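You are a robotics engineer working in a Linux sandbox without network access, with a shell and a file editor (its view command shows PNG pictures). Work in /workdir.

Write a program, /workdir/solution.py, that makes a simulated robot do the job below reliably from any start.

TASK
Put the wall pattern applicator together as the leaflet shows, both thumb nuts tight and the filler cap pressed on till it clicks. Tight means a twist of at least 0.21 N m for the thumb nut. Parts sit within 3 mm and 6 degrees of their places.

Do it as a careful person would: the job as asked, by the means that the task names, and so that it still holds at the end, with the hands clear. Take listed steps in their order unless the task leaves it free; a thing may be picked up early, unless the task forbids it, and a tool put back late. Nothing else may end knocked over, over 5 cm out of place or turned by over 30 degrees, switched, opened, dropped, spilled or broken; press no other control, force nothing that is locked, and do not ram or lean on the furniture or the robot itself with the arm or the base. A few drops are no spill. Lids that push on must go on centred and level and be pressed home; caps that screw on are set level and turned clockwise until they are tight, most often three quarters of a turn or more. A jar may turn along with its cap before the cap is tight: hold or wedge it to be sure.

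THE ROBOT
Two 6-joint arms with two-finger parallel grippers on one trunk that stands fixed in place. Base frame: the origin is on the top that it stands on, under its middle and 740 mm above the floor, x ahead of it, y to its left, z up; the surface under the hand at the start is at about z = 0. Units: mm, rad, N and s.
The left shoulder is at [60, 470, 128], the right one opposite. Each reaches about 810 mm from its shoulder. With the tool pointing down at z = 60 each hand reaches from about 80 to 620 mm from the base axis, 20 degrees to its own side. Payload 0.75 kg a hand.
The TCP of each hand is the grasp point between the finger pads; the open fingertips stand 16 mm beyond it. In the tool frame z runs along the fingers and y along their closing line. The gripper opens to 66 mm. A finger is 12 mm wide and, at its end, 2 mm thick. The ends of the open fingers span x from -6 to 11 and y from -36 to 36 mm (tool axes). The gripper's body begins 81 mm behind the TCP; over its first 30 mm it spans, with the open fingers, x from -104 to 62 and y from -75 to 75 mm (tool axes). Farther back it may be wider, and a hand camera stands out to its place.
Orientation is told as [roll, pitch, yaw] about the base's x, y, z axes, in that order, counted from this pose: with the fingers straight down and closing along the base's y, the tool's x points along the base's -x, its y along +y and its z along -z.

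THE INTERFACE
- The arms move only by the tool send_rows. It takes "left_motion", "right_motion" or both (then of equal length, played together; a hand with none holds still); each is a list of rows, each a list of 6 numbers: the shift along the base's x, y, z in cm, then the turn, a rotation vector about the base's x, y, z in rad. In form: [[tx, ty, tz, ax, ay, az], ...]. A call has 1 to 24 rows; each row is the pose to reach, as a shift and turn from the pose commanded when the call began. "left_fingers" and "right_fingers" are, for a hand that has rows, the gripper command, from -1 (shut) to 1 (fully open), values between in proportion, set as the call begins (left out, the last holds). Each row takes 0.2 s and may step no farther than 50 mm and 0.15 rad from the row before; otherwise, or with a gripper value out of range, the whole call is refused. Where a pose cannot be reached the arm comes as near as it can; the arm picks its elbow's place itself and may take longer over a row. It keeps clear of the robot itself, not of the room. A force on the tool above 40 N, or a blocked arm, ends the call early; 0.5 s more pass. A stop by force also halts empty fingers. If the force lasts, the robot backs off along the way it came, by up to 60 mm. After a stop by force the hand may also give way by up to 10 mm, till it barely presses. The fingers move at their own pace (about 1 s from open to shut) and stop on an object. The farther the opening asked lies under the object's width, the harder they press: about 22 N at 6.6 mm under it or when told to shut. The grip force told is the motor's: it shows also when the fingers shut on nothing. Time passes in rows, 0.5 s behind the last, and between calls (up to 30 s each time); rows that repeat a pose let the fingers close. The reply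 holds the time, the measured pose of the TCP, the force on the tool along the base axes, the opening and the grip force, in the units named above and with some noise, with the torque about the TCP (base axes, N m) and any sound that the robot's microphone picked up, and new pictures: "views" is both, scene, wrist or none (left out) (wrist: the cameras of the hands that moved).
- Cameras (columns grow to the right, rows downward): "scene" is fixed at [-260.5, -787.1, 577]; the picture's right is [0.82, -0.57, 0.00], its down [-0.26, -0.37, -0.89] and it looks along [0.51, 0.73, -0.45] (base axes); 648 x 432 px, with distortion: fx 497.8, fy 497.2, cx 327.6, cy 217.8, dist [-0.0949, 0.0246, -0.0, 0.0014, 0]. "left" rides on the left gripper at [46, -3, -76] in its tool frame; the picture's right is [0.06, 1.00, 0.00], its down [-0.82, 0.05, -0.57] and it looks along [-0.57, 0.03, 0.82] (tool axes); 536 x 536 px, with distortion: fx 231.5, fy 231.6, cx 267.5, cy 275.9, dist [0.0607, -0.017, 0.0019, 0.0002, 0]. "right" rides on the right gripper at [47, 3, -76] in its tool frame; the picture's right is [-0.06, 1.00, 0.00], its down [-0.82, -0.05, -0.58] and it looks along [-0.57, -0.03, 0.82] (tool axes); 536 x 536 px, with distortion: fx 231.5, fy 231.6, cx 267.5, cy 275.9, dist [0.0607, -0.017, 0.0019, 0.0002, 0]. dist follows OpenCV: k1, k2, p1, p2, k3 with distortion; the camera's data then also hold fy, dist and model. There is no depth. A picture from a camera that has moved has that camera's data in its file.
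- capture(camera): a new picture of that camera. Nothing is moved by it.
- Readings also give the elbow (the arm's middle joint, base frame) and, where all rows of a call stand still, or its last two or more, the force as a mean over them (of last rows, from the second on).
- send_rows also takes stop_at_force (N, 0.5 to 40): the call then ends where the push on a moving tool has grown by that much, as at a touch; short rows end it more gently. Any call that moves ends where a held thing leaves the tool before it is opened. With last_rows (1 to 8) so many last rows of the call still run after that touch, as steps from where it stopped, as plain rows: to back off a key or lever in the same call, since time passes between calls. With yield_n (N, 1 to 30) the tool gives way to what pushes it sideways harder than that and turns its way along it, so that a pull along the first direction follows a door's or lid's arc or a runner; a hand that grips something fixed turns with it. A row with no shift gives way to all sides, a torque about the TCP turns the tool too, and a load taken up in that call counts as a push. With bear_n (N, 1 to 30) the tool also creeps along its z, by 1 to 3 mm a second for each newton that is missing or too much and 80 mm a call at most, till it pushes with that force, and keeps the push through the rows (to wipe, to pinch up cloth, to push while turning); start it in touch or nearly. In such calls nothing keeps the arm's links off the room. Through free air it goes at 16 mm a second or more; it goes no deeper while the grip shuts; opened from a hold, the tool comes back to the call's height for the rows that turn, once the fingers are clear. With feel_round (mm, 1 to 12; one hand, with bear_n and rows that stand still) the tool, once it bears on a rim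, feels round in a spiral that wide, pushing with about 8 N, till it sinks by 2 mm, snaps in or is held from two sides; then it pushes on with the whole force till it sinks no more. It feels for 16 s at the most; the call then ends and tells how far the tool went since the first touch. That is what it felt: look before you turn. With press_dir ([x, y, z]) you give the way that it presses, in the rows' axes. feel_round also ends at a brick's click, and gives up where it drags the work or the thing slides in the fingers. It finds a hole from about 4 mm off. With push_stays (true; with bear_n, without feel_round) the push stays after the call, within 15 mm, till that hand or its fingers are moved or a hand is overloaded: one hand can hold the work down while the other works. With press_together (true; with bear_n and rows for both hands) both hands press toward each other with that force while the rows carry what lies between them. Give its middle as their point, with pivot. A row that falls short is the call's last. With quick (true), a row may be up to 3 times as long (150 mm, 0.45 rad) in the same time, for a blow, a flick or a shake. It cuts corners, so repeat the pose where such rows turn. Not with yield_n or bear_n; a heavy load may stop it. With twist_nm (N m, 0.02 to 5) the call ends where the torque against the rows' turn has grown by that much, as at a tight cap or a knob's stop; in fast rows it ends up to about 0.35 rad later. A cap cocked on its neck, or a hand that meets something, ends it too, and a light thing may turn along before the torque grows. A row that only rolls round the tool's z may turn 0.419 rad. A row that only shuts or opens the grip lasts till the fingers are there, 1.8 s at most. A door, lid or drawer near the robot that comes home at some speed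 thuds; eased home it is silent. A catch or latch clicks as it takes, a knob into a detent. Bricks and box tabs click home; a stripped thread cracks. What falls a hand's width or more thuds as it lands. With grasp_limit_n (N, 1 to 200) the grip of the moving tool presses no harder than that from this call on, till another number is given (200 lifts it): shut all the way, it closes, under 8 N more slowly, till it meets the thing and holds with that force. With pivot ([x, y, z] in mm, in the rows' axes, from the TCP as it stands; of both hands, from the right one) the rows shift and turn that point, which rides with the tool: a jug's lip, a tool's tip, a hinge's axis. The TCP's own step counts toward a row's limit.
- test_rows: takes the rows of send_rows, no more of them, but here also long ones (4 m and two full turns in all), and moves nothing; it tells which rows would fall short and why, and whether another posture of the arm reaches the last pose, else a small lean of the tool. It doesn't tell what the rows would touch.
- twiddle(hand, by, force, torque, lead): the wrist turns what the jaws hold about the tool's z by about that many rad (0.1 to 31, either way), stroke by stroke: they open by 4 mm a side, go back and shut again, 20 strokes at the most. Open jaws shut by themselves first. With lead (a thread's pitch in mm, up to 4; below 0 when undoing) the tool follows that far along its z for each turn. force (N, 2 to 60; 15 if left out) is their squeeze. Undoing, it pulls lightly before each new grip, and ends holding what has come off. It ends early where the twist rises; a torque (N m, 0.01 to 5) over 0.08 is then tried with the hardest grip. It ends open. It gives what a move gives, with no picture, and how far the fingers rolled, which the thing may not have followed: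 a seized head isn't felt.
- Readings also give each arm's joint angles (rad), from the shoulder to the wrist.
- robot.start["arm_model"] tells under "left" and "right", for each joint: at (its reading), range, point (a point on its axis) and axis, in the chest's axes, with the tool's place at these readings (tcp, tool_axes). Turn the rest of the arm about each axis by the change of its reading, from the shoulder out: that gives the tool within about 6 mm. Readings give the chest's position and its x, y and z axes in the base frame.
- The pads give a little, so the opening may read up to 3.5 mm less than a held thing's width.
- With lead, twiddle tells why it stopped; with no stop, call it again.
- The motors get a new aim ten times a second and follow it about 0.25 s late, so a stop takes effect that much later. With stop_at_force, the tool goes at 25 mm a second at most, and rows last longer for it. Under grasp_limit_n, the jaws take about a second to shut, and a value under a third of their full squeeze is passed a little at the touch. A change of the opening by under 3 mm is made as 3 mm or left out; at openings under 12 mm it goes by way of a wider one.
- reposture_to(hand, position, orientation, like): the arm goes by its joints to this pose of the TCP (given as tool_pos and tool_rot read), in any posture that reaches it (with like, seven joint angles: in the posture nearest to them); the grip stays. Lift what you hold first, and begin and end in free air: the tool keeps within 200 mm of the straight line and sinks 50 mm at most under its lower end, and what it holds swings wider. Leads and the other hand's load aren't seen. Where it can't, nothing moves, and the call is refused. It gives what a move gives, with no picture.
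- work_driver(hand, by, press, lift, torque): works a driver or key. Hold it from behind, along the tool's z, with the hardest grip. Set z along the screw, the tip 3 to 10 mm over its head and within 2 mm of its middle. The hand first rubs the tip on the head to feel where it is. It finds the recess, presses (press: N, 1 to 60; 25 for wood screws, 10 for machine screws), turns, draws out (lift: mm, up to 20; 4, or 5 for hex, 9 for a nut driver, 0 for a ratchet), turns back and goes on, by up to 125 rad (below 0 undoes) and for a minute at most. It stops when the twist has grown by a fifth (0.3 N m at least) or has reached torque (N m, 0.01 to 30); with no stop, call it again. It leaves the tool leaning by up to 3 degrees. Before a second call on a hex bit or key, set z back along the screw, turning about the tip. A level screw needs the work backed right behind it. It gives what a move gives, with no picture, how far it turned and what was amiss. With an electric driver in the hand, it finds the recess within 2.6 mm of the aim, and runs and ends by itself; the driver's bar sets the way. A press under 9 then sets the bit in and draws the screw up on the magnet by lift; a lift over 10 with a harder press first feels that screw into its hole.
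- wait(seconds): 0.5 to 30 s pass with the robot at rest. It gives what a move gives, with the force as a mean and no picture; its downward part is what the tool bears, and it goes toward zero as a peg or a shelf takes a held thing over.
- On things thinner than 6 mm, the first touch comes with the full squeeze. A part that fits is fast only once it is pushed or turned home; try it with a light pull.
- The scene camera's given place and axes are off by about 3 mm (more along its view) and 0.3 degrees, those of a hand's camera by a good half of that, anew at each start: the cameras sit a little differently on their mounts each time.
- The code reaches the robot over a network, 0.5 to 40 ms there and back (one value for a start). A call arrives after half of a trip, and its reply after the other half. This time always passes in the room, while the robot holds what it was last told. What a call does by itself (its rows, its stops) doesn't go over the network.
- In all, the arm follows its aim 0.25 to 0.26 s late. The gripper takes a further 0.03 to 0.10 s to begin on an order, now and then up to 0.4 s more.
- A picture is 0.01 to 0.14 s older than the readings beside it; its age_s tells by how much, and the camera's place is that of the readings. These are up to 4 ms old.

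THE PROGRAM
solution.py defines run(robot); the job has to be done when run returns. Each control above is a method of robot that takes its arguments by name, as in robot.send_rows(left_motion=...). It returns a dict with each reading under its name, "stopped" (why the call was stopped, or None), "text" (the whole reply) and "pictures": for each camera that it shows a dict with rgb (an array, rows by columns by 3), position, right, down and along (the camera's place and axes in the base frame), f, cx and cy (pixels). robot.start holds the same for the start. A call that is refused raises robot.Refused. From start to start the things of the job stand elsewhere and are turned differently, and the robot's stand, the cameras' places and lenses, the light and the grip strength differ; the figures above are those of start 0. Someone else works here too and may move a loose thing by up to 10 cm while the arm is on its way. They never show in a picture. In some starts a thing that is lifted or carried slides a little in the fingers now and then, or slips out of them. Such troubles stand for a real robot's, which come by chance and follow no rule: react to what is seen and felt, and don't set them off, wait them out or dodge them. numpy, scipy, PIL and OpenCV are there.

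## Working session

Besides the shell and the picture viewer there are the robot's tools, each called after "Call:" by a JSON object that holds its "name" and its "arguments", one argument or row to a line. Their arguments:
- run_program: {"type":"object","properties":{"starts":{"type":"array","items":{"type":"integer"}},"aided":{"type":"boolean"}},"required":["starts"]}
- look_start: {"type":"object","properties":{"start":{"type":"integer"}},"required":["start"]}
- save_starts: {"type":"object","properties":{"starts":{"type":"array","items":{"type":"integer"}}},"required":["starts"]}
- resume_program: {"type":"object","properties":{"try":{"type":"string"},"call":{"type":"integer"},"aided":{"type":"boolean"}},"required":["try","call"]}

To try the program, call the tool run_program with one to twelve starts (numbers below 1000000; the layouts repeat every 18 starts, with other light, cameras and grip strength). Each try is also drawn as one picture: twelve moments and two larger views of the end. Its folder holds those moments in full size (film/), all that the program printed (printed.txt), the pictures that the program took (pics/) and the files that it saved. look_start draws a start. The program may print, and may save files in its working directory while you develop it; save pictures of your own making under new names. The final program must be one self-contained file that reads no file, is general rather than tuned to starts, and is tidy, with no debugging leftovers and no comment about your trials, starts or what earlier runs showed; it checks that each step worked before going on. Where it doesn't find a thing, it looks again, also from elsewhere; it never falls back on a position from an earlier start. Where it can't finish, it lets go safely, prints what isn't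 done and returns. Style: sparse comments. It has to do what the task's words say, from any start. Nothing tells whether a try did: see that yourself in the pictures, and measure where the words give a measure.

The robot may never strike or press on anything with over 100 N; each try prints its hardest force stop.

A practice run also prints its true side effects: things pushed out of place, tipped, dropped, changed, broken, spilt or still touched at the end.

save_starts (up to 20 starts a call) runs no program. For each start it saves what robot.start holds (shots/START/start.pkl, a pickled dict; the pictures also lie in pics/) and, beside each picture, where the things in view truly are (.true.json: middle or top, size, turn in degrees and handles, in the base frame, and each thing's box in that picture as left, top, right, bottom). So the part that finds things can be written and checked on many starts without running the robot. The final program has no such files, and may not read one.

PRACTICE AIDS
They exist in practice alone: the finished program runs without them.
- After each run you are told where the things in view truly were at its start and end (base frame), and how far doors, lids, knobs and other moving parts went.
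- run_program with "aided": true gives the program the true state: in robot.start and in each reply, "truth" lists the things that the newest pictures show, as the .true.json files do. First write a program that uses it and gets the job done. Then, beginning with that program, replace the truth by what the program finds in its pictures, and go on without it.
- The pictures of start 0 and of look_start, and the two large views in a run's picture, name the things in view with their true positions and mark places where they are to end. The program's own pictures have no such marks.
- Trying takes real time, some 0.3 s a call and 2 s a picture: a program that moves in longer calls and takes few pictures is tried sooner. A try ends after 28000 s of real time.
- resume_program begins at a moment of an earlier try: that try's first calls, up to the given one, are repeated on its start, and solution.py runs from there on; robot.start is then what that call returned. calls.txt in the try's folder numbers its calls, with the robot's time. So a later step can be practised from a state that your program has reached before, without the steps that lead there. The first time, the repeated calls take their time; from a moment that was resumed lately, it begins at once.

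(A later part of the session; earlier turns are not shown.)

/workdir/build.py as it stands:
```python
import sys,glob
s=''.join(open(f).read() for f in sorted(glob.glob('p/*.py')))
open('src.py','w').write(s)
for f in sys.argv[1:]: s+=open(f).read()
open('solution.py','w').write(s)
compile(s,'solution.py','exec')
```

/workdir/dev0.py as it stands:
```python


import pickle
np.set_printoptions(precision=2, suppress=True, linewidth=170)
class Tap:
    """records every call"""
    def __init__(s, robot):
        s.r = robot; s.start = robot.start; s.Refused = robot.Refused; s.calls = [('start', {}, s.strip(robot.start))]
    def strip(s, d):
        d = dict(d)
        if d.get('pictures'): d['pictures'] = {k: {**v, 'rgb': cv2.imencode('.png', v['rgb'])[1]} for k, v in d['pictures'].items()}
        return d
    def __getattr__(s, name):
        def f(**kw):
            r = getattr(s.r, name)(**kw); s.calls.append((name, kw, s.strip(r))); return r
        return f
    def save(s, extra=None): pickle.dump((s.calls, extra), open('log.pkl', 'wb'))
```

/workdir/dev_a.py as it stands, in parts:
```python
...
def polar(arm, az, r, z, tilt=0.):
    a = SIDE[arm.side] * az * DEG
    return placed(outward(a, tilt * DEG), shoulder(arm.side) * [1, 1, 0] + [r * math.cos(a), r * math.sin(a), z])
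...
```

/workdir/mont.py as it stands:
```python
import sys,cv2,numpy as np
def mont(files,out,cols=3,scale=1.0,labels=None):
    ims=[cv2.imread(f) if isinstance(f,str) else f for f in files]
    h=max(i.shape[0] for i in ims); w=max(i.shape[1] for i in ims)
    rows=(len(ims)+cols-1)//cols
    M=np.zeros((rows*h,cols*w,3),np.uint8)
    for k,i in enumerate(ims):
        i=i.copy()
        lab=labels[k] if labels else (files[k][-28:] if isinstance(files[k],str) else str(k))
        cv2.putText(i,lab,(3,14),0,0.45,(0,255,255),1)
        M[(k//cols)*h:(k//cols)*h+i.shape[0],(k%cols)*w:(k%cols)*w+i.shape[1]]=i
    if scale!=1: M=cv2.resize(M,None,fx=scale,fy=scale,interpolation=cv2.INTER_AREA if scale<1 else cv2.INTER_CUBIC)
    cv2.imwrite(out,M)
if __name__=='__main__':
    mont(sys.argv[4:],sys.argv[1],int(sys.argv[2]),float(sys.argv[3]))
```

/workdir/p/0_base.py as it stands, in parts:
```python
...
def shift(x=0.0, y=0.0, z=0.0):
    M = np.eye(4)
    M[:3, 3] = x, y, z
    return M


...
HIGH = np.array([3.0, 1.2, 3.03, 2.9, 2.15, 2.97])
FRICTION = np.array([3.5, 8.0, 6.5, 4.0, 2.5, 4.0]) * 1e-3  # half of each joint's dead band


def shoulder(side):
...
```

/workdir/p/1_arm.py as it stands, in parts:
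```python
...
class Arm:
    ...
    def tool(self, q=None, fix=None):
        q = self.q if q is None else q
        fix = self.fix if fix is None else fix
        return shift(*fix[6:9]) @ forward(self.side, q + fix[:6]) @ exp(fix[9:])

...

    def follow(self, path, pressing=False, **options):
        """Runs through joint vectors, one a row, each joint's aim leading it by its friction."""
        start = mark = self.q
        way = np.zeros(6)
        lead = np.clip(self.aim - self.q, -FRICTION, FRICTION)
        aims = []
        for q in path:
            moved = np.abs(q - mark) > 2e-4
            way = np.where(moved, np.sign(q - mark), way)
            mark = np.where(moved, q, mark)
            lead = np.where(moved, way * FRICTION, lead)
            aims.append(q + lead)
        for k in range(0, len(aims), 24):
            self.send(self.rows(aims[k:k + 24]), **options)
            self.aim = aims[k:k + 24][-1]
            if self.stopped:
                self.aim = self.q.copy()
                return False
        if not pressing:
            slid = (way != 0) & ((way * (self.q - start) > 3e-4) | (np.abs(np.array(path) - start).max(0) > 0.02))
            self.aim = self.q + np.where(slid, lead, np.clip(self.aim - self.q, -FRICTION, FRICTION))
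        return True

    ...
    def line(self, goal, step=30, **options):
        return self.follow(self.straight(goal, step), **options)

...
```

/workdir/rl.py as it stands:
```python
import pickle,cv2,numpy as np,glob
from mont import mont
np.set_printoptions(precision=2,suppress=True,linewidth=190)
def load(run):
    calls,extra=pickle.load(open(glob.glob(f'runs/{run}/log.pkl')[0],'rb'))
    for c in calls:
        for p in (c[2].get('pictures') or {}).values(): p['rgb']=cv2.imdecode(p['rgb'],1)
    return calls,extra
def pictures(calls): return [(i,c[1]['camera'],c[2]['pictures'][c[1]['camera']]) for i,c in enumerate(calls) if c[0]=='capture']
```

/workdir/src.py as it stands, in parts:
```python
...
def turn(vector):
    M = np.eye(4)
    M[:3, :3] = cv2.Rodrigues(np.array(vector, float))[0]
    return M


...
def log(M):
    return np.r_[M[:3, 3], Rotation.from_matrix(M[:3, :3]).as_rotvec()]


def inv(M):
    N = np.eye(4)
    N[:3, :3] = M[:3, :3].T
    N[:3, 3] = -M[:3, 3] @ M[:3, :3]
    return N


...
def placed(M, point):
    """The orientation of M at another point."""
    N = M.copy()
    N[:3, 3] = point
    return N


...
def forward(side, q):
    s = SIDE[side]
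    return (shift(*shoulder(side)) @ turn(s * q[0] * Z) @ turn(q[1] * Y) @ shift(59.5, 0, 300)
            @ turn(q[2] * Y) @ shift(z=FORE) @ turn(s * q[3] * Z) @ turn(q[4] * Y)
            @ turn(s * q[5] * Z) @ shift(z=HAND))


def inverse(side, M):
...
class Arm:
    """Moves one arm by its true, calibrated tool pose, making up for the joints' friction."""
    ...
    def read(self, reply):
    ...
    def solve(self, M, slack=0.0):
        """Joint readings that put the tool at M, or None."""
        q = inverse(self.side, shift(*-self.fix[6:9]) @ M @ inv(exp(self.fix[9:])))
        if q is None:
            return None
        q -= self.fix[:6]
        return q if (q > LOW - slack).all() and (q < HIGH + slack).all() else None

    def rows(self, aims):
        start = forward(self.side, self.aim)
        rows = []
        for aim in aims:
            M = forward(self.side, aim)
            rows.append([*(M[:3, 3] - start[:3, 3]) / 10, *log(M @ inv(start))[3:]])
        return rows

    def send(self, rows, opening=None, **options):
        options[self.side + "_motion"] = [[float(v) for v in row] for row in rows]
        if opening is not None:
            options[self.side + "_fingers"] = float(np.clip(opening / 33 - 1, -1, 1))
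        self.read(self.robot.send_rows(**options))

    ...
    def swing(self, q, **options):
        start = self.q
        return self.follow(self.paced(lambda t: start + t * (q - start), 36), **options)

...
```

View /workdir/v/a.png

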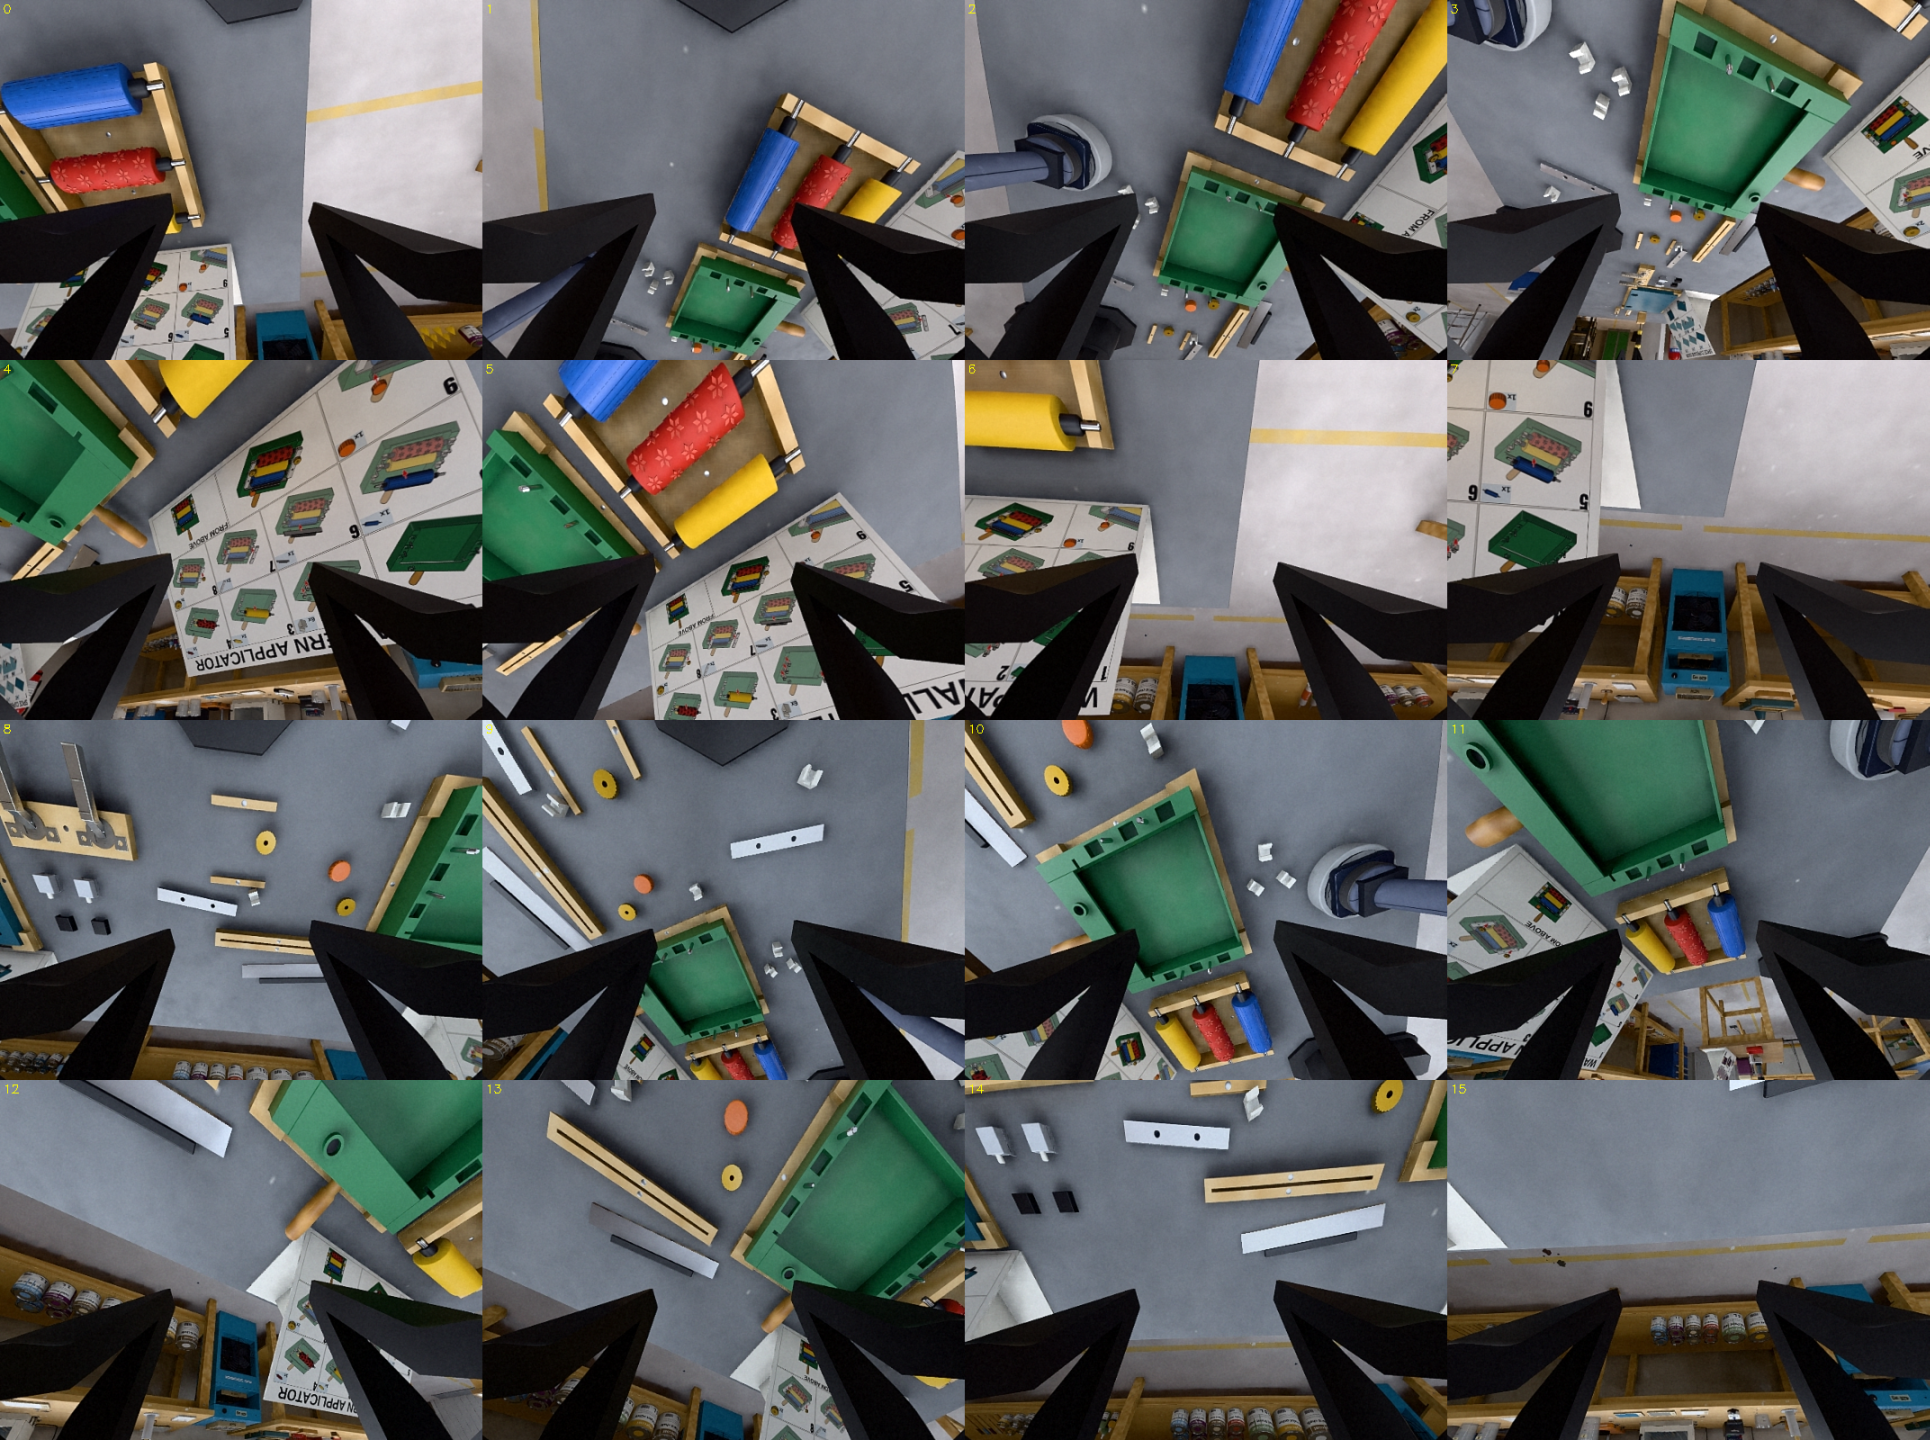

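```bash
cd /workdir && cat > a1.py <<'E'
from rl import *
from src import *
import sys
class R: pass
c,e=load(sys.argv[1]);r=R();r.start=c[0][2];a=Arm(r,'right')
C=forward('right',a.q);prev=a.q;pa=a.q
for i,(n,kw,rep) in enumerate(c):
    if n!='send_rows' or 'right_motion' not in kw: continue
    row=np.array(kw['right_motion'][-1]);C=placed(turn(row[3:])@C,C[:3,3]+row[:3]*10);a.read(rep);aim=inverse('right',C)
    if i>60 and i<90: print(i,len(kw['right_motion']),'dcmd',((aim-pa)*1e3).round(1),'dq',((a.q-prev)*1e3).round(1),'lead',((aim-a.q)*1e3).round(1),rep['t'])
    prev=a.q;pa=aim
E
python3 a1.py 007_start0
```

```text
62 12 dcmd [ -143.   -225.1   391.1   250.3  -282.6 -1002.8] dq [-125.8 -233.1  399.8  227.3 -274.3 -985.4] lead [ -6.4 -53.3  56.1   3.4 -62.7  -8.2] 96.2
64 24 dcmd [-329.1 -110.7  281.2  -87.8   36.4 2086.6] dq [-338.9 -140.6  329.9  -63.4  -17.4 2057. ] lead [  3.4 -23.5   7.4 -21.   -8.9  21.4] 101.5
65 9 dcmd [-107.8  -35.4   89.8   18.7    1.   552.9] dq [-106.2  -46.9  101.1   11.1   -8.1  554.7] lead [  1.8 -12.   -3.9 -13.4   0.2  19.6] 103.8
66 4 dcmd [ -1.3 -26.9  61.2  26.  -95.9   3.7] dq [ -0.1 -26.1  63.5  24.8 -98.4   8.3] lead [  0.5 -12.7  -6.2 -12.2   2.6  15. ] 105.1
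67 4 dcmd [ -1.6  -0.2 -15.9 -13.6   7.4 -14.8] dq [ -2.2  -2.5  -4.  -12.6   4.6  -8.3] lead [  1.2 -10.4 -18.  -13.2   5.5   8.5] 106.4
68 4 dcmd [ 7.8 17.6 14.5 14.6 -6.6 10.4] dq [-0.2  0.8  3.8 10.9 -2.6  6.6] lead [ 9.1  6.4 -7.3 -9.6  1.4 12.3] 107.8
69 4 dcmd [0. 0. 0. 0. 0. 0.] dq [ 0.2 -0.1  0.8 -0.  -0.7  0.2] lead [ 8.9  6.6 -8.2 -9.5  2.1 12.1] 109.1
70 4 dcmd [ 11.  -21.6   3.9 -14.1   6.3   5.8] dq [  7.3  -1.1  -0.2 -10.4   4.3   2.2] lead [ 12.7 -13.9  -4.1 -13.3   4.1  15.8] 110.4
71 4 dcmd [ 3.6 -4.6  3.4 12.1 -7.4  4.2] dq [ 4.4 -7.8  7.   8.7 -8.3  7. ] lead [ 11.9 -10.8  -7.6  -9.9   4.9  13. ] 111.7
72 4 dcmd [ -8.   18.9 -16.1 -12.   10.7 -11.8] dq [  0.8  -0.6  -3.1 -12.7  10.8  -7.4] lead [  3.2   8.7 -20.6  -9.2   4.9   8.5] 113.0
73 4 dcmd [0. 0. 0. 0. 0. 0.] dq [ 0.   0.4 -0.9 -0.   0.5  0. ] lead [  3.2   8.3 -19.7  -9.2   4.4   8.5] 114.3
74 4 dcmd [ 22.9   4.  -14.9  12.6   9.4  30.7] dq [ 14.6   4.1 -13.3  11.5   9.   25.9] lead [ 11.5   8.1 -21.3  -8.1   4.8  13.3] 115.7
75 4 dcmd [  1.2 -16.7  -0.1 -14.4  -5.5 -11.7] dq [-0.2  0.2 -3.6 -7.7 -3.4 -8.3] lead [ 12.9  -8.8 -17.9 -14.8   2.7   9.9] 117.0
76 4 dcmd [ 1.6 -1.3 13.   9.3  8.3 13. ] dq [ 3.3 -1.3  4.3  4.8  1.9  7.5] lead [ 11.1  -8.8  -9.1 -10.3   9.2  15.4] 118.3
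77 4 dcmd [0. 0. 0. 0. 0. 0.] dq [ 0.3  0.8 -1.3  0.   2.5  0.3] lead [ 10.9  -9.5  -7.8 -10.3   6.7  15.1] 119.6
78 4 dcmd [-37.9  20.6   9.5   2.3 -19.1 -41. ] dq [-26.7   0.5  11.7   3.9 -19.2 -33.6] lead [ -0.3  10.6 -10.  -11.9   6.7   7.8] 120.9
79 4 dcmd [ -4.4   4.5 -15.3 -10.    8.4   8. ] dq [-5.3  4.9 -5.3 -3.4 12.4 -4. ] lead [  0.6  10.1 -20.  -18.5   2.7  19.7] 122.2
80 4 dcmd [  7.9 -16.6  16.3   9.1 -14.1   4.6] dq [-0.   0.9  1.   0.1 -9.9 10.8] lead [ 8.5 -7.4 -4.8 -9.6 -1.5 13.5] 123.6
81 4 dcmd [0. 0. 0. 0. 0. 0.] dq [ 0.1 -0.6  1.3 -0.  -0.6  0.1] lead [ 8.4 -6.7 -6.  -9.6 -0.9 13.4] 124.9
82 4 dcmd [  3.8  -7.7  17.7   0.7  -8.6 -11.4] dq [  2.1  -5.7  24.4   1.3 -18.7  -7.3] lead [ 10.1  -8.7 -12.8 -10.2   9.2   9.2] 126.2
83 4 dcmd [  1.6  -0.6 -21.9  -8.6  16.1  11.3] dq [ -0.8   0.2 -13.4   0.5  20.2  -2.9] lead [ 12.5  -9.5 -21.3 -19.3   5.2  23.5] 127.5
84 4 dcmd [  2.5  -1.6  18.3  -1.3 -14.2   6.9] dq [  3.5  -1.3   4.9 -10.3 -12.5  18.2] lead [ 11.4  -9.8  -8.  -10.3   3.6  12.1] 128.8
85 4 dcmd [0. 0. 0. 0. 0. 0.] dq [ 0.2 -0.2  0.4 -0.  -0.1  0.2] lead [ 11.3  -9.5  -8.3 -10.3   3.7  12. ] 130.1
86 4 dcmd [-23.5  48.1 -48.7  20.4  11.7 -35.7] dq [ -9.8  25.7 -31.4  18.7   5.7 -25.6] lead [ -2.5  12.9 -25.6  -8.6   9.7   1.8] 131.4
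87 4 dcmd [ -6.6   7.   -5.  -14.6   1.4  -2.4] dq [ -8.2   9.3  -7.4  -7.3   3.1 -10.3] lead [ -0.8  10.6 -23.2 -15.9   8.    9.7] 132.8
88 4 dcmd [  8.7 -18.1  15.2   8.3  -6.4  16.5] dq [ 0.8 -0.4  1.1  3.1 -4.6 11.4] lead [  7.1  -7.   -9.1 -10.6   6.2  14.8] 134.1
89 4 dcmd [0. 0. 0. 0. 0. 0.] dq [ 0.1 -0.3  0.4 -0.  -0.1  0.2] lead [  6.9  -6.8  -9.5 -10.6   6.3  14.6] 135.4
```

```bash
cd /workdir && sed -n 1,8p dev_a.py > dev_h.py && cat > dev_b.py <<'E'
def run(robot):
    robot = Tap(robot); a = Arm(robot, 'right'); rng = np.random.default_rng(1)
    try:
        a.swing(a.solve(polar(a, 40, 450, 150, 10)))
        for d in ([.03,0,0,0,0,0],[0,0,-.03,0,0,0],[0,0,0,.002,0,0],[0,0,0,0,0,.002],[0,0,0,0,.002,0]):
            d=np.array(d); a.send([d*25]*2)
            for k in range(14): a.send([d])
        for k in range(60):
            aim=a.aim+np.array([1,1,-1,1,1,1])*rng.uniform(0,[.002,.005,.02][k%3],6)
            a.send(a.rows([aim]*(1 if k<30 else 3)));a.aim=aim
    finally: robot.save()
E
python3 build.py dev0.py dev_h.py dev_b.py
```

```text
(no output)
```

Call:
{"name": "run_program", "arguments": {
  "starts": [0]
}}

```text
start 0: the program ran to its end; ended at 112 s after 136 calls; force stops 0; side effects: none; picture: runs/008_start0/film.png
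truly, at the start (base frame, mm): bearing block middle [219.0, -264.0, 13.0], turned 48.0 degrees; bearing block middle [549.0, -219.0, 13.0], turned -92.0 degrees; bearing block middle [115.0, -191.0, 13.0], turned -117.0 degrees; bearing block middle [62.0, -175.0, 13.0], turned -22.0 degrees; bearing block middle [322.0, -322.0, 13.0], turned -143.0 degrees; bearing block middle [384.0, -97.0, 13.0], turned -116.0 degrees; pattern roller middle [351.0, 375.0, 40.0], turned -90.0 degrees; sponge roller middle [441.0, 375.0, 40.0], turned -90.0 degrees; scoop roller middle [261.0, 375.0, 40.0], turned -90.0 degrees; keeper bar middle [436.0, -403.0, 5.0], turned 70.0 degrees; keeper bar middle [299.0, -157.0, 5.0], turned -165.0 degrees; paint wiper middle [461.0, -210.0, 28.0], turned -90.0 degrees; thumb nut middle [610.0, -180.0, 8.0], turned 58.0 degrees; thumb nut middle [135.0, 62.0, 8.0], turned 88.0 degrees; filler cap middle [584.0, -39.0, 8.0], turned -50.0 degrees; applicator frame middle [387.0, 80.0, 48.0], turned -90.0 degrees
truly, at the end (base frame, mm): bearing block middle [219.0, -264.0, 13.0], turned 48.0 degrees; bearing block middle [549.0, -219.0, 13.0], turned -92.0 degrees; bearing block middle [115.0, -191.0, 13.0], turned -117.0 degrees; bearing block middle [62.0, -175.0, 13.0], turned -22.0 degrees; bearing block middle [322.0, -322.0, 13.0], turned -143.0 degrees; bearing block middle [384.0, -97.0, 13.0], turned -116.0 degrees; pattern roller middle [351.0, 375.0, 40.0], turned -90.0 degrees; sponge roller middle [441.0, 375.0, 40.0], turned -90.0 degrees; scoop roller middle [261.0, 375.0, 40.0], turned -90.0 degrees; keeper bar middle [436.0, -403.0, 5.0], turned 70.0 degrees; keeper bar middle [241.0, -174.0, 5.0], turned -167.0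 degrees; paint wiper middle [461.0, -210.0, 28.0], turned -90.0 degrees; thumb nut middle [610.0, -180.0, 8.0], turned 58.0 degrees; thumb nut middle [135.0, 62.0, 8.0], turned 88.0 degrees; filler cap middle [584.0, -39.0, 8.0], turned -50.0 degrees; applicator frame middle [387.0, 80.0, 48.0], turned -90.0 degrees
```

```bash
cd /workdir && cat > a1.py <<'E'
from rl import *
from src import *
import sys
class R: pass
c,e=load(sys.argv[1]);r=R();r.start=c[0][2];a=Arm(r,'right')
C=forward('right',a.q);prev=a.q;pa=a.q;O=[]
for i,(n,kw,rep) in enumerate(c):
    if n!='send_rows' or 'right_motion' not in kw: continue
    row=np.array(kw['right_motion'][-1]);C=placed(turn(row[3:])@C,C[:3,3]+row[:3]*10);a.read(rep);aim=inverse('right',C)
    M=forward('right',a.q);P=forward('right',prev)
    if i<77: print(i,(M[:3,3]-P[:3,3]).round(1),(log(M@inv(P))[3:]*1e3).round(0),((aim-a.q)*1e3).round(0))
    elif i%30<14: print(i,((aim-pa)*1e3).round(0),((a.q-prev)*1e3).round(0),((aim-a.q)*1e3).round(0))
    prev=a.q;pa=aim
E
python3 a1.py 008_start0 | tr -d '[' | tr -s ' '
```

```text
1 48.6 109.8 -111.7] 81. -175. 699.] 12. 11. -7. -14. 4. 10.]
2 1.7 1.7 -5.5] -8. 9. 12.] 1. 11. -24. -13. 9. 11.]
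3 0.1 0. 0.1] 0. -0. -0.] 1. 11. -24. -13. 9. 11.]
4 0.3 0.2 0.2] 0. -0. 0.] 1. 11. -23. -13. 8. 10.]
5 0.1 -0. 0. ] -0. 0. -0.] 0. 12. -24. -13. 8. 10.]
6 0.4 0.1 0.4] 0. -0. 0.] 0. 12. -22. -13. 7. 10.]
7 0.1 0.1 -0.5] -1. 2. -0.] -0. 10. -22. -13. 6. 9.]
8 0.2 0. 0.1] 1. -2. 0.] -0. 12. -24. -13. 8. 9.]
9 0.1 0. 0. ] 0. -0. -0.] -1. 12. -25. -13. 9. 9.]
10 0.1 0. 0.2] -0. 0. 0.] -1. 13. -25. -13. 8. 9.]
11 1. -0.3 0.2] 0. -0. -0.] 1. 12. -23. -13. 7. 10.]
12 0.2 -0. -0.4] -0. 0. -0.] 0. 12. -24. -13. 8. 10.]
13 0.1 0.1 0. ] 0. -0. 0.] -0. 12. -25. -13. 9. 10.]
14 0.1 -0. 0.1] -0. 0. 0.] -0. 13. -25. -13. 9. 9.]
15 0.2 0.2 -0. ] -0. 0. 0.] -1. 13. -25. -13. 8. 9.]
16 0.7 -0.6 -1. ] -1. 2. -0.] 1. 11. -26. -13. 9. 11.]
17 2.6 2. -1.6] 9. -11. 0.] 1. 13. -10. -14. 5. 11.]
18 0.1 -0. -0.9] -0. 0. 0.] 1. 12. -11. -14. 7. 12.]
19 0. -0.1 -0.2] -1. 2. 0.] 2. 12. -9. -14. 4. 12.]
20 0. -0.1 -0.2] 0. -0. -0.] 2. 12. -10. -14. 4. 12.]
21 0.1 0.1 -0.1] -0. 0. -0.] 2. 11. -8. -14. 3. 12.]
22 0.1 0. -0.3] 0. -0. 0.] 2. 11. -8. -14. 3. 12.]
23 -0.1 0.2 -0.3] -0. 0. 0.] 1. 11. -8. -14. 3. 11.]
24 0.1 0. -0.2] -0. 0. 0.] 1. 11. -7. -14. 2. 12.]
25 0. 0. -0.1] 0. -0. 0.] 1. 11. -7. -14. 2. 12.]
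26 0.2 -0.4 -1.1] 1. -2. -0.] 3. 12. -11. -14. 7. 13.]
27 0. 0. -0.2] 0. -0. -0.] 3. 12. -11. -14. 7. 13.]
28 0. -0.1 -0.2] -1. 1. -0.] 3. 12. -10. -14. 5. 13.]
29 -0.1 -0.1 -0.1] -0. 0. -0.] 3. 12. -10. -14. 5. 13.]
30 0.2 0.2 0. ] 1. -1. 0.] 3. 12. -9. -14. 5. 13.]
31 -0. -0.1 -0.1] -1. 2. 0.] 3. 11. -7. -14. 2. 13.]
32 -1. 0.9 -8.3] 35. 12. -3.] -2. -6. -8. -8. 2. 4.]
33 0.4 -0.3 -0.3] 3. 3. 2.] -0. -8. -7. -12. 0. 9.]
34 0. 0. 0.] 0. 0. 0.] -1. -8. -6. -10. -1. 8.]
35 0. -0.1 0. ] -0. 0. 0.] -1. -9. -5. -8. -3. 7.]
36 -0.1 -0.1 -0. ] -0. 0. -0.] -2. -9. -4. -6. -4. 5.]
37 0.5 0.2 -0.6] 9. 2. 0.] 1. -10. -5. -14. -0. 12.]
38 0. -0.1 0. ] 0. -0. -0.] 1. -10. -4. -12. -2. 11.]
39 -0.1 -0.1 -0. ] -0. -0. 0.] 0. -11. -4. -10. -3. 9.]
40 0. -0.1 0. ] 0. -0. -0.] -0. -11. -3. -8. -5. 8.]
41 -0. -0.1 -0.9] 1. -2. 0.] -1. -11. -6. -7. -1. 8.]
42 0. -0.1 -0. ] 0. -0. 0.] -1. -12. -5. -5. -3. 6.]
43 0. -0.1 0. ] 0. -0. -0.] -2. -12. -4. -3. -4. 5.]
44 -0.6 1.2 -0.1] 7. 5. -1.] -2. -14. -3. -11. -5. 6.]
45 -0.2 -0.1 -0.5] 1. -2. 3.] -2. -13. -5. -10. -2. 9.]
46 -0.1 -0.1 -0. ] -0. 0. 0.] -3. -13. -5. -8. -4. 7.]
47 -0. 0.1 0.1] 2. -2. 48.] -4. -12. -7. -6. -0. 4.]
48 0. 0. 0.] 0. 0. 0.] -4. -12. -7. -6. 0. 2.]
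49 0. -0.1 0. ] -0. -0. 0.] -4. -11. -7. -5. 0. -0.]
50 0.1 -0.1 0.3] 8. 4. 3.] 1. -10. -9. -16. 2. 9.]
51 -0.1 0. 0. ] 1. 1. -1.] 1. -10. -10. -17. 2. 6.]
52 -0. -0.1 -0. ] -0. 0. -0.] 1. -10. -10. -16. 3. 4.]
53 -1.3 -0.9 -0.3] -5. 4. 12.] 1. -9. -11. -16. -4. 13.]
54 -0. -0.1 0.1] -0. 0. -0.] 1. -8. -11. -16. -4. 11.]
55 0. -0. 0.1] -0. -0. 0.] 0. -8. -11. -15. -4. 9.]
56 0.1 0. 0.1] 0. 0. 0.] 0. -8. -11. -15. -4. 6.]
57 0.1 0. 0.1] 0. -0. 0.] 0. -8. -11. -14. -4. 4.]
58 0.2 0. 0.3] 2. -1. 3.] 1. -8. -11. -16. -3. 7.]
59 0. -0.1 0.1] 0. -0. 0.] 1. -7. -11. -16. -3. 5.]
60 1.1 0.2 -0. ] -0. -7. 1.] 0. -7. -12. -11. 3. 2.]
61 0.1 -0.1 0.1] -0. 0. -0.] 0. -7. -12. -10. 3. 0.]
62 -2.6 -0.8 4.3] 7. 45. 5.] -0. 9. -22. -14. 4. 5.]
63 0.1 0. 0.1] -0. 0. -0.] -0. 10. -23. -13. 6. 5.]
64 0.1 -0. 0.1] 0. 0. 0.] -1. 11. -24. -11. 8. 4.]
65 0.1 -0.1 -0.8] -3. 7. 3.] 0. 7. -20. -12. 2. 7.]
66 0. -0.1 0. ] 0. -0. 0.] -0. 8. -22. -11. 4. 7.]
67 0.2 0. 0.1] 0. 0. -0.] -1. 8. -22. -10. 6. 7.]
68 0.1 0.1 0.1] -0. 0. -0.] -1. 9. -23. -9. 8. 6.]
69 0.1 0. -0. ] -0. 0. 0.] -2. 10. -24. -7. 10. 5.]
70 0.4 -0.2 0.2] -1. 9. 4.] 1. 5. -16. -12. -0. 12.]
71 0.1 0. 0.1] 0. -0. -0.] 1. 6. -17. -11. 1. 12.]
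72 0.1 0.1 0. ] 1. -2. -1.] -0. 8. -20. -9. 7. 10.]
73 -0.8 -0.2 0.3] -3. 6. 2.] -1. 7. -18. -8. -1. 10.]
74 0. -0. -0.] -0. 0. -2.] -1. 8. -19. -7. 2. 7.]
75 0.2 0. 0.1] 0. -0. 0.] -2. 9. -20. -5. 3. 7.]
76 0.1 -0. 0.1] -0. 0. -0.] -2. 10. -21. -4. 5. 7.]
90 4. 4. -3. 1. 4. 2.] 4. 4. 0. 1. -0. 7.] 11. 9. -23. -6. 7. 10.]
91 16. 0. -15. 4. 6. 7.] 18. 4. -20. 3. 13. 11.] 9. 6. -18. -6. 1. 5.]
92 1. 0. -1. -0. 0. 1.] 1. 0. -1. -0. 0. 1.] 10. 6. -18. -6. 1. 5.]
93 1. 3. -2. 3. 3. 3.] 1. -1. 1. 0. -2. 1.] 9. 9. -20. -2. 6. 7.]
94 17. 12. -15. 6. 10. 6.] 17. 11. -10. 10. 9. 7.] 10. 11. -25. -6. 8. 6.]
95 2. 0. -0. 0. 0. 2.] 1. 4. -7. -0. 5. 1.] 11. 7. -19. -6. 3. 7.]
96 3. 0. -1. 2. 3. 3.] 6. 1. -1. -1. 0. 6.] 9. 7. -19. -3. 6. 4.]
97 12. 16. -14. 6. 8. 9.] 12. 12. -5. 8. 2. 3.] 9. 11. -28. -5. 12. 10.]
98 0. 0. -0. 1. 0. 1.] 0. 0. -1. -0. 0. 0.] 9. 11. -27. -4. 12. 11.]
99 5. 3. -3. 4. 2. 5.] 2. 8. -11. 7. 12. 6.] 12. 7. -19. -7. 3. 10.]
100 14. 10. -1. 9. 4. 3.] 14. 3. 1. 10. -4. 0.] 12. 14. -21. -9. 11. 13.]
101 1. 2. -1. 1. 1. 0.] 3. 3. 0. -1. 4. 9.] 10. 12. -22. -7. 7. 5.]
102 5. 2. -1. 4. 0. 4.] 7. 3. -0. -1. 1. 6.] 8. 10. -22. -1. 7. 3.]
103 4. 6. -1. 16. 5. 20.] 2. 2. 0. 19. 1. 15.] 10. 14. -23. -4. 10. 8.]
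120 1. 2. -2. 4. 2. 0.] 4. 1. -2. 0. -0. 2.] 8. 13. -27. 0. 12. 5.]
121 16. 0. 1. 18. 14. 8.] 13. 1. 1. 23. 9. 4.] 11. 13. -27. -5. 16. 8.]
122 0. 1. -1. 2. 1. 0.] 0. 0. -0. 0. -0. 0.] 11. 14. -27. -3. 17. 8.]
123 5. 3. -1. 0. 2. 1.] 8. 4. -3. -1. 11. 7.] 8. 12. -25. -2. 9. 2.]
124 13. 11. 2. 14. 13. 20.] 12. 11. -0. 14. 13. 16.] 9. 12. -22. -1. 9. 6.]
125 1. 1. -0. -0. -0. 2.] 0. 1. 1. 0. -1. -0.] 10. 12. -23. -2. 10. 8.]
126 3. 5. -2. 4. 0. 1.] 4. 2. -2. 4. -1. 2.] 10. 15. -23. -2. 11. 7.]
127 6. 10. -9. 9. 7. 13.] 7. 9. 0. 9. 2. 10.] 9. 15. -33. -2. 16. 10.]
128 2. 1. -1. 0. 1. 1.] 2. 2. -3. 0. 2. 2.] 10. 14. -31. -2. 15. 8.]
129 3. 1. -1. 5. 3. 3.] 4. 0. -0. 4. 2. 7.] 9. 15. -32. -2. 15. 5.]
130 1. 1. -4. 1. 20. 3.] 2. 3. -5. 3. 20. 5.] 8. 13. -31. -4. 14. 3.]
131 1. 0. -1. 0. 0. 0.] 0. -0. -0. -0. -1. 0.] 9. 13. -32. -3. 15. 3.]
132 1. 3. -3. 1. 1. 4.] 3. 3. -7. 0. 3. 4.] 7. 13. -29. -2. 13. 3.]
133 15. 1. -13. 17. 1. 12.] 13. 2. -15. 17. 5. 14.] 9. 12. -27. -2. 9. 1.]
```

```bash
cd /workdir && python3 - <<'E'
s=open('p/1_arm.py').read()
s=s.replace("""            aims.append(q + lead)
""","""            aims.append(q + lead)
        if fine:
            # The controller leaves small errors of its aim standing; a slight roll to and fro makes it work them off.
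            aims = [aim + ROLL * (-1) ** k for k, aim in enumerate(aims + aims[-1:])] + aims[-1:]
""").replace("pressing=False, **options","pressing=False, fine=False, **options")
open('p/1_arm.py','w').write(s)
s=open('p/0_base.py').read()
s=s.replace("half of each joint's dead band\n","half of each joint's dead band\nROLL = np.array([0, 0, 0, 0, 0, 0.016])\n").replace("[3.5, 8.0, 6.5, 4.0, 2.5, 4.0]","[3.5, 7.5, 5.5, 2.0, 2.0, 2.0]")
open('p/0_base.py','w').write(s)
E
cat > dev_b.py <<'E'
def run(robot):
    robot = Tap(robot); a = Arm(robot, 'right'); rng = np.random.default_rng(1); out=[]
    try:
      for M0 in (polar(a, 40, 450, 150, 10),polar(a, 60, 600, 150, 25),polar(a, 20, 250, 150, 0)):
        a.swing(a.solve(M0))
        for k in range(7):
            M = shift(*rng.normal(size=3) * [1, 3, 15][k % 3]) @ M0; e = []
            for i in range(4):
                a.line(M, 15, fine=True); e.append((a.q - a.solve(M), log(inv(M) @ a.tool())))
            out.append(e)
    finally: robot.save(out)
E
python3 build.py dev0.py dev_h.py dev_b.py
```

```text
(no output)
```

Call:
{"name": "run_program", "arguments": {
  "starts": [0],
  "aided": true
}}

```text
start 0: the program ran to its end; ended at 124 s after 87 calls; force stops 0; side effects: none; picture: runs/009_start0/film.png
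truly, at the start (base frame, mm): bearing block middle [219.0, -264.0, 13.0], turned 48.0 degrees; bearing block middle [549.0, -219.0, 13.0], turned -92.0 degrees; bearing block middle [115.0, -191.0, 13.0], turned -117.0 degrees; bearing block middle [62.0, -175.0, 13.0], turned -22.0 degrees; bearing block middle [322.0, -322.0, 13.0], turned -143.0 degrees; bearing block middle [384.0, -97.0, 13.0], turned -116.0 degrees; pattern roller middle [351.0, 375.0, 40.0], turned -90.0 degrees; sponge roller middle [441.0, 375.0, 40.0], turned -90.0 degrees; scoop roller middle [261.0, 375.0, 40.0], turned -90.0 degrees; keeper bar middle [436.0, -403.0, 5.0], turned 70.0 degrees; keeper bar middle [299.0, -157.0, 5.0], turned -165.0 degrees; paint wiper middle [461.0, -210.0, 28.0], turned -90.0 degrees; thumb nut middle [610.0, -180.0, 8.0], turned 58.0 degrees; thumb nut middle [135.0, 62.0, 8.0], turned 88.0 degrees; filler cap middle [584.0, -39.0, 8.0], turned -50.0 degrees; applicator frame middle [387.0, 80.0, 48.0], turned -90.0 degrees
truly, at the end (base frame, mm): bearing block middle [219.0, -264.0, 13.0], turned 48.0 degrees; bearing block middle [549.0, -219.0, 13.0], turned -92.0 degrees; bearing block middle [115.0, -191.0, 13.0], turned -117.0 degrees; bearing block middle [62.0, -175.0, 13.0], turned -22.0 degrees; bearing block middle [322.0, -322.0, 13.0], turned -143.0 degrees; bearing block middle [384.0, -97.0, 13.0], turned -116.0 degrees; pattern roller middle [351.0, 375.0, 40.0], turned -90.0 degrees; sponge roller middle [441.0, 375.0, 40.0], turned -90.0 degrees; scoop roller middle [261.0, 375.0, 40.0], turned -90.0 degrees; keeper bar middle [436.0, -403.0, 5.0], turned 70.0 degrees; keeper bar middle [299.0, -157.0, 5.0], turned -165.0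 degrees; paint wiper middle [461.0, -210.0, 28.0], turned -90.0 degrees; thumb nut middle [610.0, -180.0, 8.0], turned 58.0 degrees; thumb nut middle [135.0, 62.0, 8.0], turned 88.0 degrees; filler cap middle [584.0, -39.0, 8.0], turned -50.0 degrees; concealed hinge middle [282.0, -493.0, 26.0], turned -90.0 degrees
```

```bash
cd /workdir && python3 -c "
from rl import *
c,e=load('009_start0')
for k in e: print(' | '.join(str(x[1][:3].round(1)) for x in k),(k[0][0]*1e3).round(0),(k[1][0]*1e3).round(0),(k[2][0]*1e3).round(0))
" | tr -d '[' | tr -s ' '; sed -i 's/if i<77: .*/if i<40: print(i,((aim-pa)*1e3).round(0),((a.q-prev)*1e3).round(0),((aim-a.q)*1e3).round(0))/; /elif i%30/d' a1.py; python3 a1.py 009_start0 | tr -d '[' | tr -s ' '
```

```text
 1.1 -0.6 0.8] | -1.1 0.4 -1.2] | -0.1 0.1 2.7] | 1.2 0.5 0.5] -2. 1. 2. 2. 3. 3.] 1. -0. -4. -0. 1. 1.] 1. 3. 5. -1. -10. -3.]
 0.3 -1.4 -0.4] | -0.9 1.4 -0.8] | 1.3 -0.8 0.4] | -1.9 1.2 -0.6] -2. -1. 0. -4. 1. 3.] 1. -2. -0. 4. -4. -5.] 0. -0. 2. -5. 4. 0.]
 0.3 -1.3 -0.1] | 0.1 0.5 0.8] | -0.1 -0.3 -1.7] | 1. 1.9 1.9] -2. 0. -0. -3. 2. 7.] -0. 0. 2. 3. -3. -8.] 2. -1. -5. -6. 7. 7.]
-0.7 0.2 -1. ] | 1.2 0.2 -0.8] | -0.6 -1. 0.6] | -1.1 0.5 -1. ] 1. -1. -2. -1. -0. -1.] -0. -1. -1. 2. 8. 7.] -0. 1. 1. -5. -5. -2.]
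 2.1 -1.4 3.1] | -2. 0.3 -0.9] | 0.6 -1. 0. ] | -0.3 1.6 0.3] -3. 4. 5. -0. 2. 2.] -1. 0. -4. 3. -4. -7.] 1. 0. -0. -8. 4. 6.]
 0.8 1. -1.2] | -2.5 0.5 -0.4] | 3.1 -1. 1.5] | -1.1 0.1 0. ] 4. -3. 1. -4. 4. 8.] -1. 1. -3. 6. -9. -5.] -1. -1. 6. -3. 6. 7.]
 0.9 -2. 0.9] | -0.9 -0.1 -0.5] | 1.5 0.9 -0.1] | -2.1 0.5 -1.1] -5. 2. -1. 1. 5. -7.] 1. -1. 0. -3. -4. 7.] 2. -1. 1. 1. 6. -6.]
 40.7 -57.5 -16.7] | 40.6 -57.6 -16.8] | 40.5 -57.6 -16.8] | 40.4 -57.7 -16.8] -103. -109. 168. 1. 23. -11.] -104. -108. 168. 2. 23. -13.] -103. -108. 167. 2. 23. -13.]
 30.7 -60.9 -13.9] | 30.6 -61. -13.9] | 30.5 -61. -13.9] | 30.5 -61.1 -13.9] -110. -66. 91. 5. 55. -21.] -110. -66. 91. 5. 55. -21.] -110. -66. 90. 5. 56. -21.]
 39.9 -63.9 -14.1] | 39.9 -64.2 -13.9] | 39.9 -64.2 -13.9] | 39.8 -64.2 -13.9] -116. -102. 164. 8. 18. -27.] -116. -102. 164. 8. 17. -28.] -116. -102. 164. 8. 17. -28.]
 38.7 -54.7 -17.4] | 38.7 -54.7 -17.4] | 38.5 -54.8 -17.4] | 38.5 -54.8 -17.4] -98. -104. 156. -1. 28. -7.] -98. -104. 156. -1. 28. -7.] -98. -103. 155. -1. 29. -7.]
 43.8 -52.8 -17.2] | 43.7 -52.9 -17.2] | 43.6 -52.9 -17.2] | 43.6 -52.9 -17.2] -94. -124. 198. -2. 6. -3.] -94. -125. 201. -3. 3. -2.] -94. -125. 200. -3. 3. -2.]
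 16.6 -51.6 -4. ] | 16.5 -51.5 -3.9] | 16.5 -51.5 -3.9] | 16.5 -51.5 -3.9] -91. 1. -11. -5. 88. 2.] -91. 2. -11. -5. 88. 2.] -91. 2. -11. -5. 88. 2.]
 37.1 -56.6 -17.1] | 37.1 -56.6 -17.1] | 37. -56.6 -17. ] | 37. -56.6 -17. ] -101. -98. 146. 0. 31. -10.] -101. -98. 146. 0. 31. -10.] -101. -98. 146. 0. 31. -10.]
-0.1 0.7 1.8] | 0.9 -1.8 -2.2] | -0.5 0.8 1.3] | 0.4 0.3 -1.3] -1. 6. 1. 5. -2. 1.] -1. -8. -1. -7. 5. 1.] 1. 6. -0. 3. -1. 6.]
-0.5 -0.3 1.9] | 0.7 -0.8 -1.5] | -1.2 0.5 1.4] | 0.3 -0.3 -2.1] -1. 6. 2. 0. -4. 1.] -0. -6. -0. -4. 3. 4.] 0. 8. -2. 2. -3. -3.]
0.1 0.4 1.8] | 0.2 -0.4 -1.3] | -0.3 0.3 1.2] | 0.1 -0.5 -1.4] -1. 7. -0. 3. 2. 0.] 1. -8. 3. -3. -4. 4.] -0. 4. 0. 2. -2. 3.]
-0.8 1. 0.1] | 0.7 -1.1 1.1] | -0.7 0.8 -1. ] | 0.7 -0.1 1.2] -0. -3. 3. 5. -9. -8.] 0. 7. -2. -6. 7. 7.] -1. -5. 1. 5. -5. -2.]
-0.1 -0. -1.5] | -0.6 0.2 1. ] | -0.4 -0.4 -1.1] | 1.1 0.6 1.5] 1. -7. 1. -1. -3. -1.] -1. 8. -3. 3. 2. 1.] 1. -8. 3. -3. -7. -3.]
 0.3 0.1 -2. ] | -0.4 -0.1 1.9] | -0.4 -1.3 -1.4] | 0.2 1.2 1.6] 3. -11. 2. -3. -3. 4.] -4. 10. -2. 4. 1. -5.] -2. -8. 2. -4. -5. 8.]
 0.6 -0.9 -0.4] | -0.4 0.1 0.3] | -0.5 1. -1.9] | 0.7 -0.9 1.9] -6. -4. 2. 3. -0. 2.] 4. 3. -1. -5. 1. 1.] -2. -6. -1. 7. -2. -6.]
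1 165. 254. 64. -3. -500. -539.] 154. 247. 67. 10. -501. -547.] 11. 7. -4. -13. 1. 8.]
2 9. 3. -25. -11. 9. 15.] 7. 3. -12. -9. 8. 14.] 13. 7. -17. -15. 2. 10.]
3 2. -16. -2. -2. -7. -6.] 3. -1. -5. -2. -2. -1.] 12. -8. -13. -15. -3. 5.]
4 -8. 15. 15. 0. -1. -1.] -0. 3. 9. -1. -10. -5.] 4. 4. -7. -13. 7. 8.]
5 -1. -17. -17. 4. 14. 7.] -0. -1. -6. 3. 16. 7.] 4. -12. -18. -12. 4. 9.]
6 17. -9. 19. -8. -10. 8.] 8. -10. 8. -7. -5. 10.] 12. -11. -7. -13. -1. 6.]
7 1. 16. -11. 8. -2. -7.] 3. -0. -1. 7. -5. -8.] 11. 6. -18. -12. 2. 7.]
8 -8. 1. 12. -8. 8. 9.] -1. 2. 2. -9. 8. 5.] 4. 6. -8. -11. 3. 11.]
9 -0. 0. -13. 9. -8. -4.] 0. -0. -4. 10. -10. -2.] 3. 6. -17. -12. 5. 8.]
10 24. 0. -12. -12. 25. 23.] 15. 0. -12. -12. 22. 26.] 12. 6. -17. -13. 7. 5.]
11 2. -0. 12. 7. -6. -10.] 1. 0. 2. 7. -5. -15.] 12. 6. -8. -13. 6. 9.]
12 0. -14. -14. -8. 7. 12.] 2. -1. -7. -10. 11. 15.] 10. -8. -15. -11. 3. 6.]
13 -9. 15. 16. 10. -12. -11.] -0. 1. 11. 13. -13. -15.] 2. 7. -10. -13. 4. 10.]
14 -30. 5. 3. -5. -10. -23.] -30. 4. 1. -2. -10. -24.] 1. 7. -7. -16. 4. 11.]
15 -1. 1. 2. 5. 5. 5.] -1. -0. 1. 3. 8. 8.] 1. 9. -7. -14. 1. 8.]
16 7. 1. 1. -6. -12. -11.] 0. 2. 2. -6. -13. -9.] 8. 8. -7. -13. 1. 6.]
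17 0. -15. -13. 8. 9. 6.] 0. -0. -5. 7. 5. 3.] 8. -7. -15. -12. 5. 9.]
18 3. -6. 30. -7. -13. 2.] -0. -2. 24. -4. -8. 4.] 11. -11. -9. -16. -0. 7.]
19 3. -3. -16. 4. -2. -6.] 2. -4. -9. 4. -6. -9.] 12. -11. -17. -15. 4. 10.]
20 1. -0. 15. -7. 8. 11.] 2. 0. 3. -11. 8. 13.] 11. -11. -5. -11. 4. 7.]
21 -8. -0. 0. 12. -8. -10.] -0. 0. 1. 15. -6. -15.] 3. -12. -5. -13. 2. 12.]
22 -16. 47. -47. -7. 10. -8.] -12. 29. -36. -8. 10. 0.] -1. 6. -16. -12. 2. 4.]
23 -4. 3. -0. 8. -8. -7.] -5. 4. -3. 11. -13. -13.] 0. 5. -14. -15. 7. 9.]
24 8. -16. 14. -10. 13. 9.] 0. -1. 9. -10. 14. 13.] 8. -9. -9. -15. 5. 6.]
25 1. 15. -17. 7. -10. -11.] 1. 1. -6. 3. -11. -7.] 8. 6. -20. -11. 6. 1.]
26 13. -44. 38. -7. 12. 18.] 8. -27. 26. -1. 13. 7.] 13. -12. -8. -16. 6. 13.]
27 5. -2. 1. -2. -9. 7.] 6. -4. 1. -5. -9. 15.] 12. -10. -9. -13. 6. 5.]
28 -8. 16. 0. 8. 8. -12.] 0. 1. 1. 4. 11. -13.] 3. 5. -9. -10. 4. 7.]
29 -2. 1. -11. -5. -10. 10.] -1. 1. -5. 0. -11. 9.] 3. 6. -16. -16. 4. 8.]
30 353. 379. -539. -2. -94. -9.] 246. 271. -376. -1. -67. -11.] 109. 114. -179. -17. -23. 10.]
31 90. 168. -280. -3. 31. -3.] 0. 1. -2. -0. 2. -2.] 199. 280. -456. -20. 6. 9.]Traceback (most recent call last):
  File "/workdir/a1.py", line 11, in <module>
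    if i<40: print(i,((aim-pa)*1e3).round(0),((a.q-prev)*1e3).round(0),((aim-a.q)*1e3).round(0))
                       ~~~^~~
TypeError: unsupported operand type(s) for -: 'NoneType' and 'float'
```

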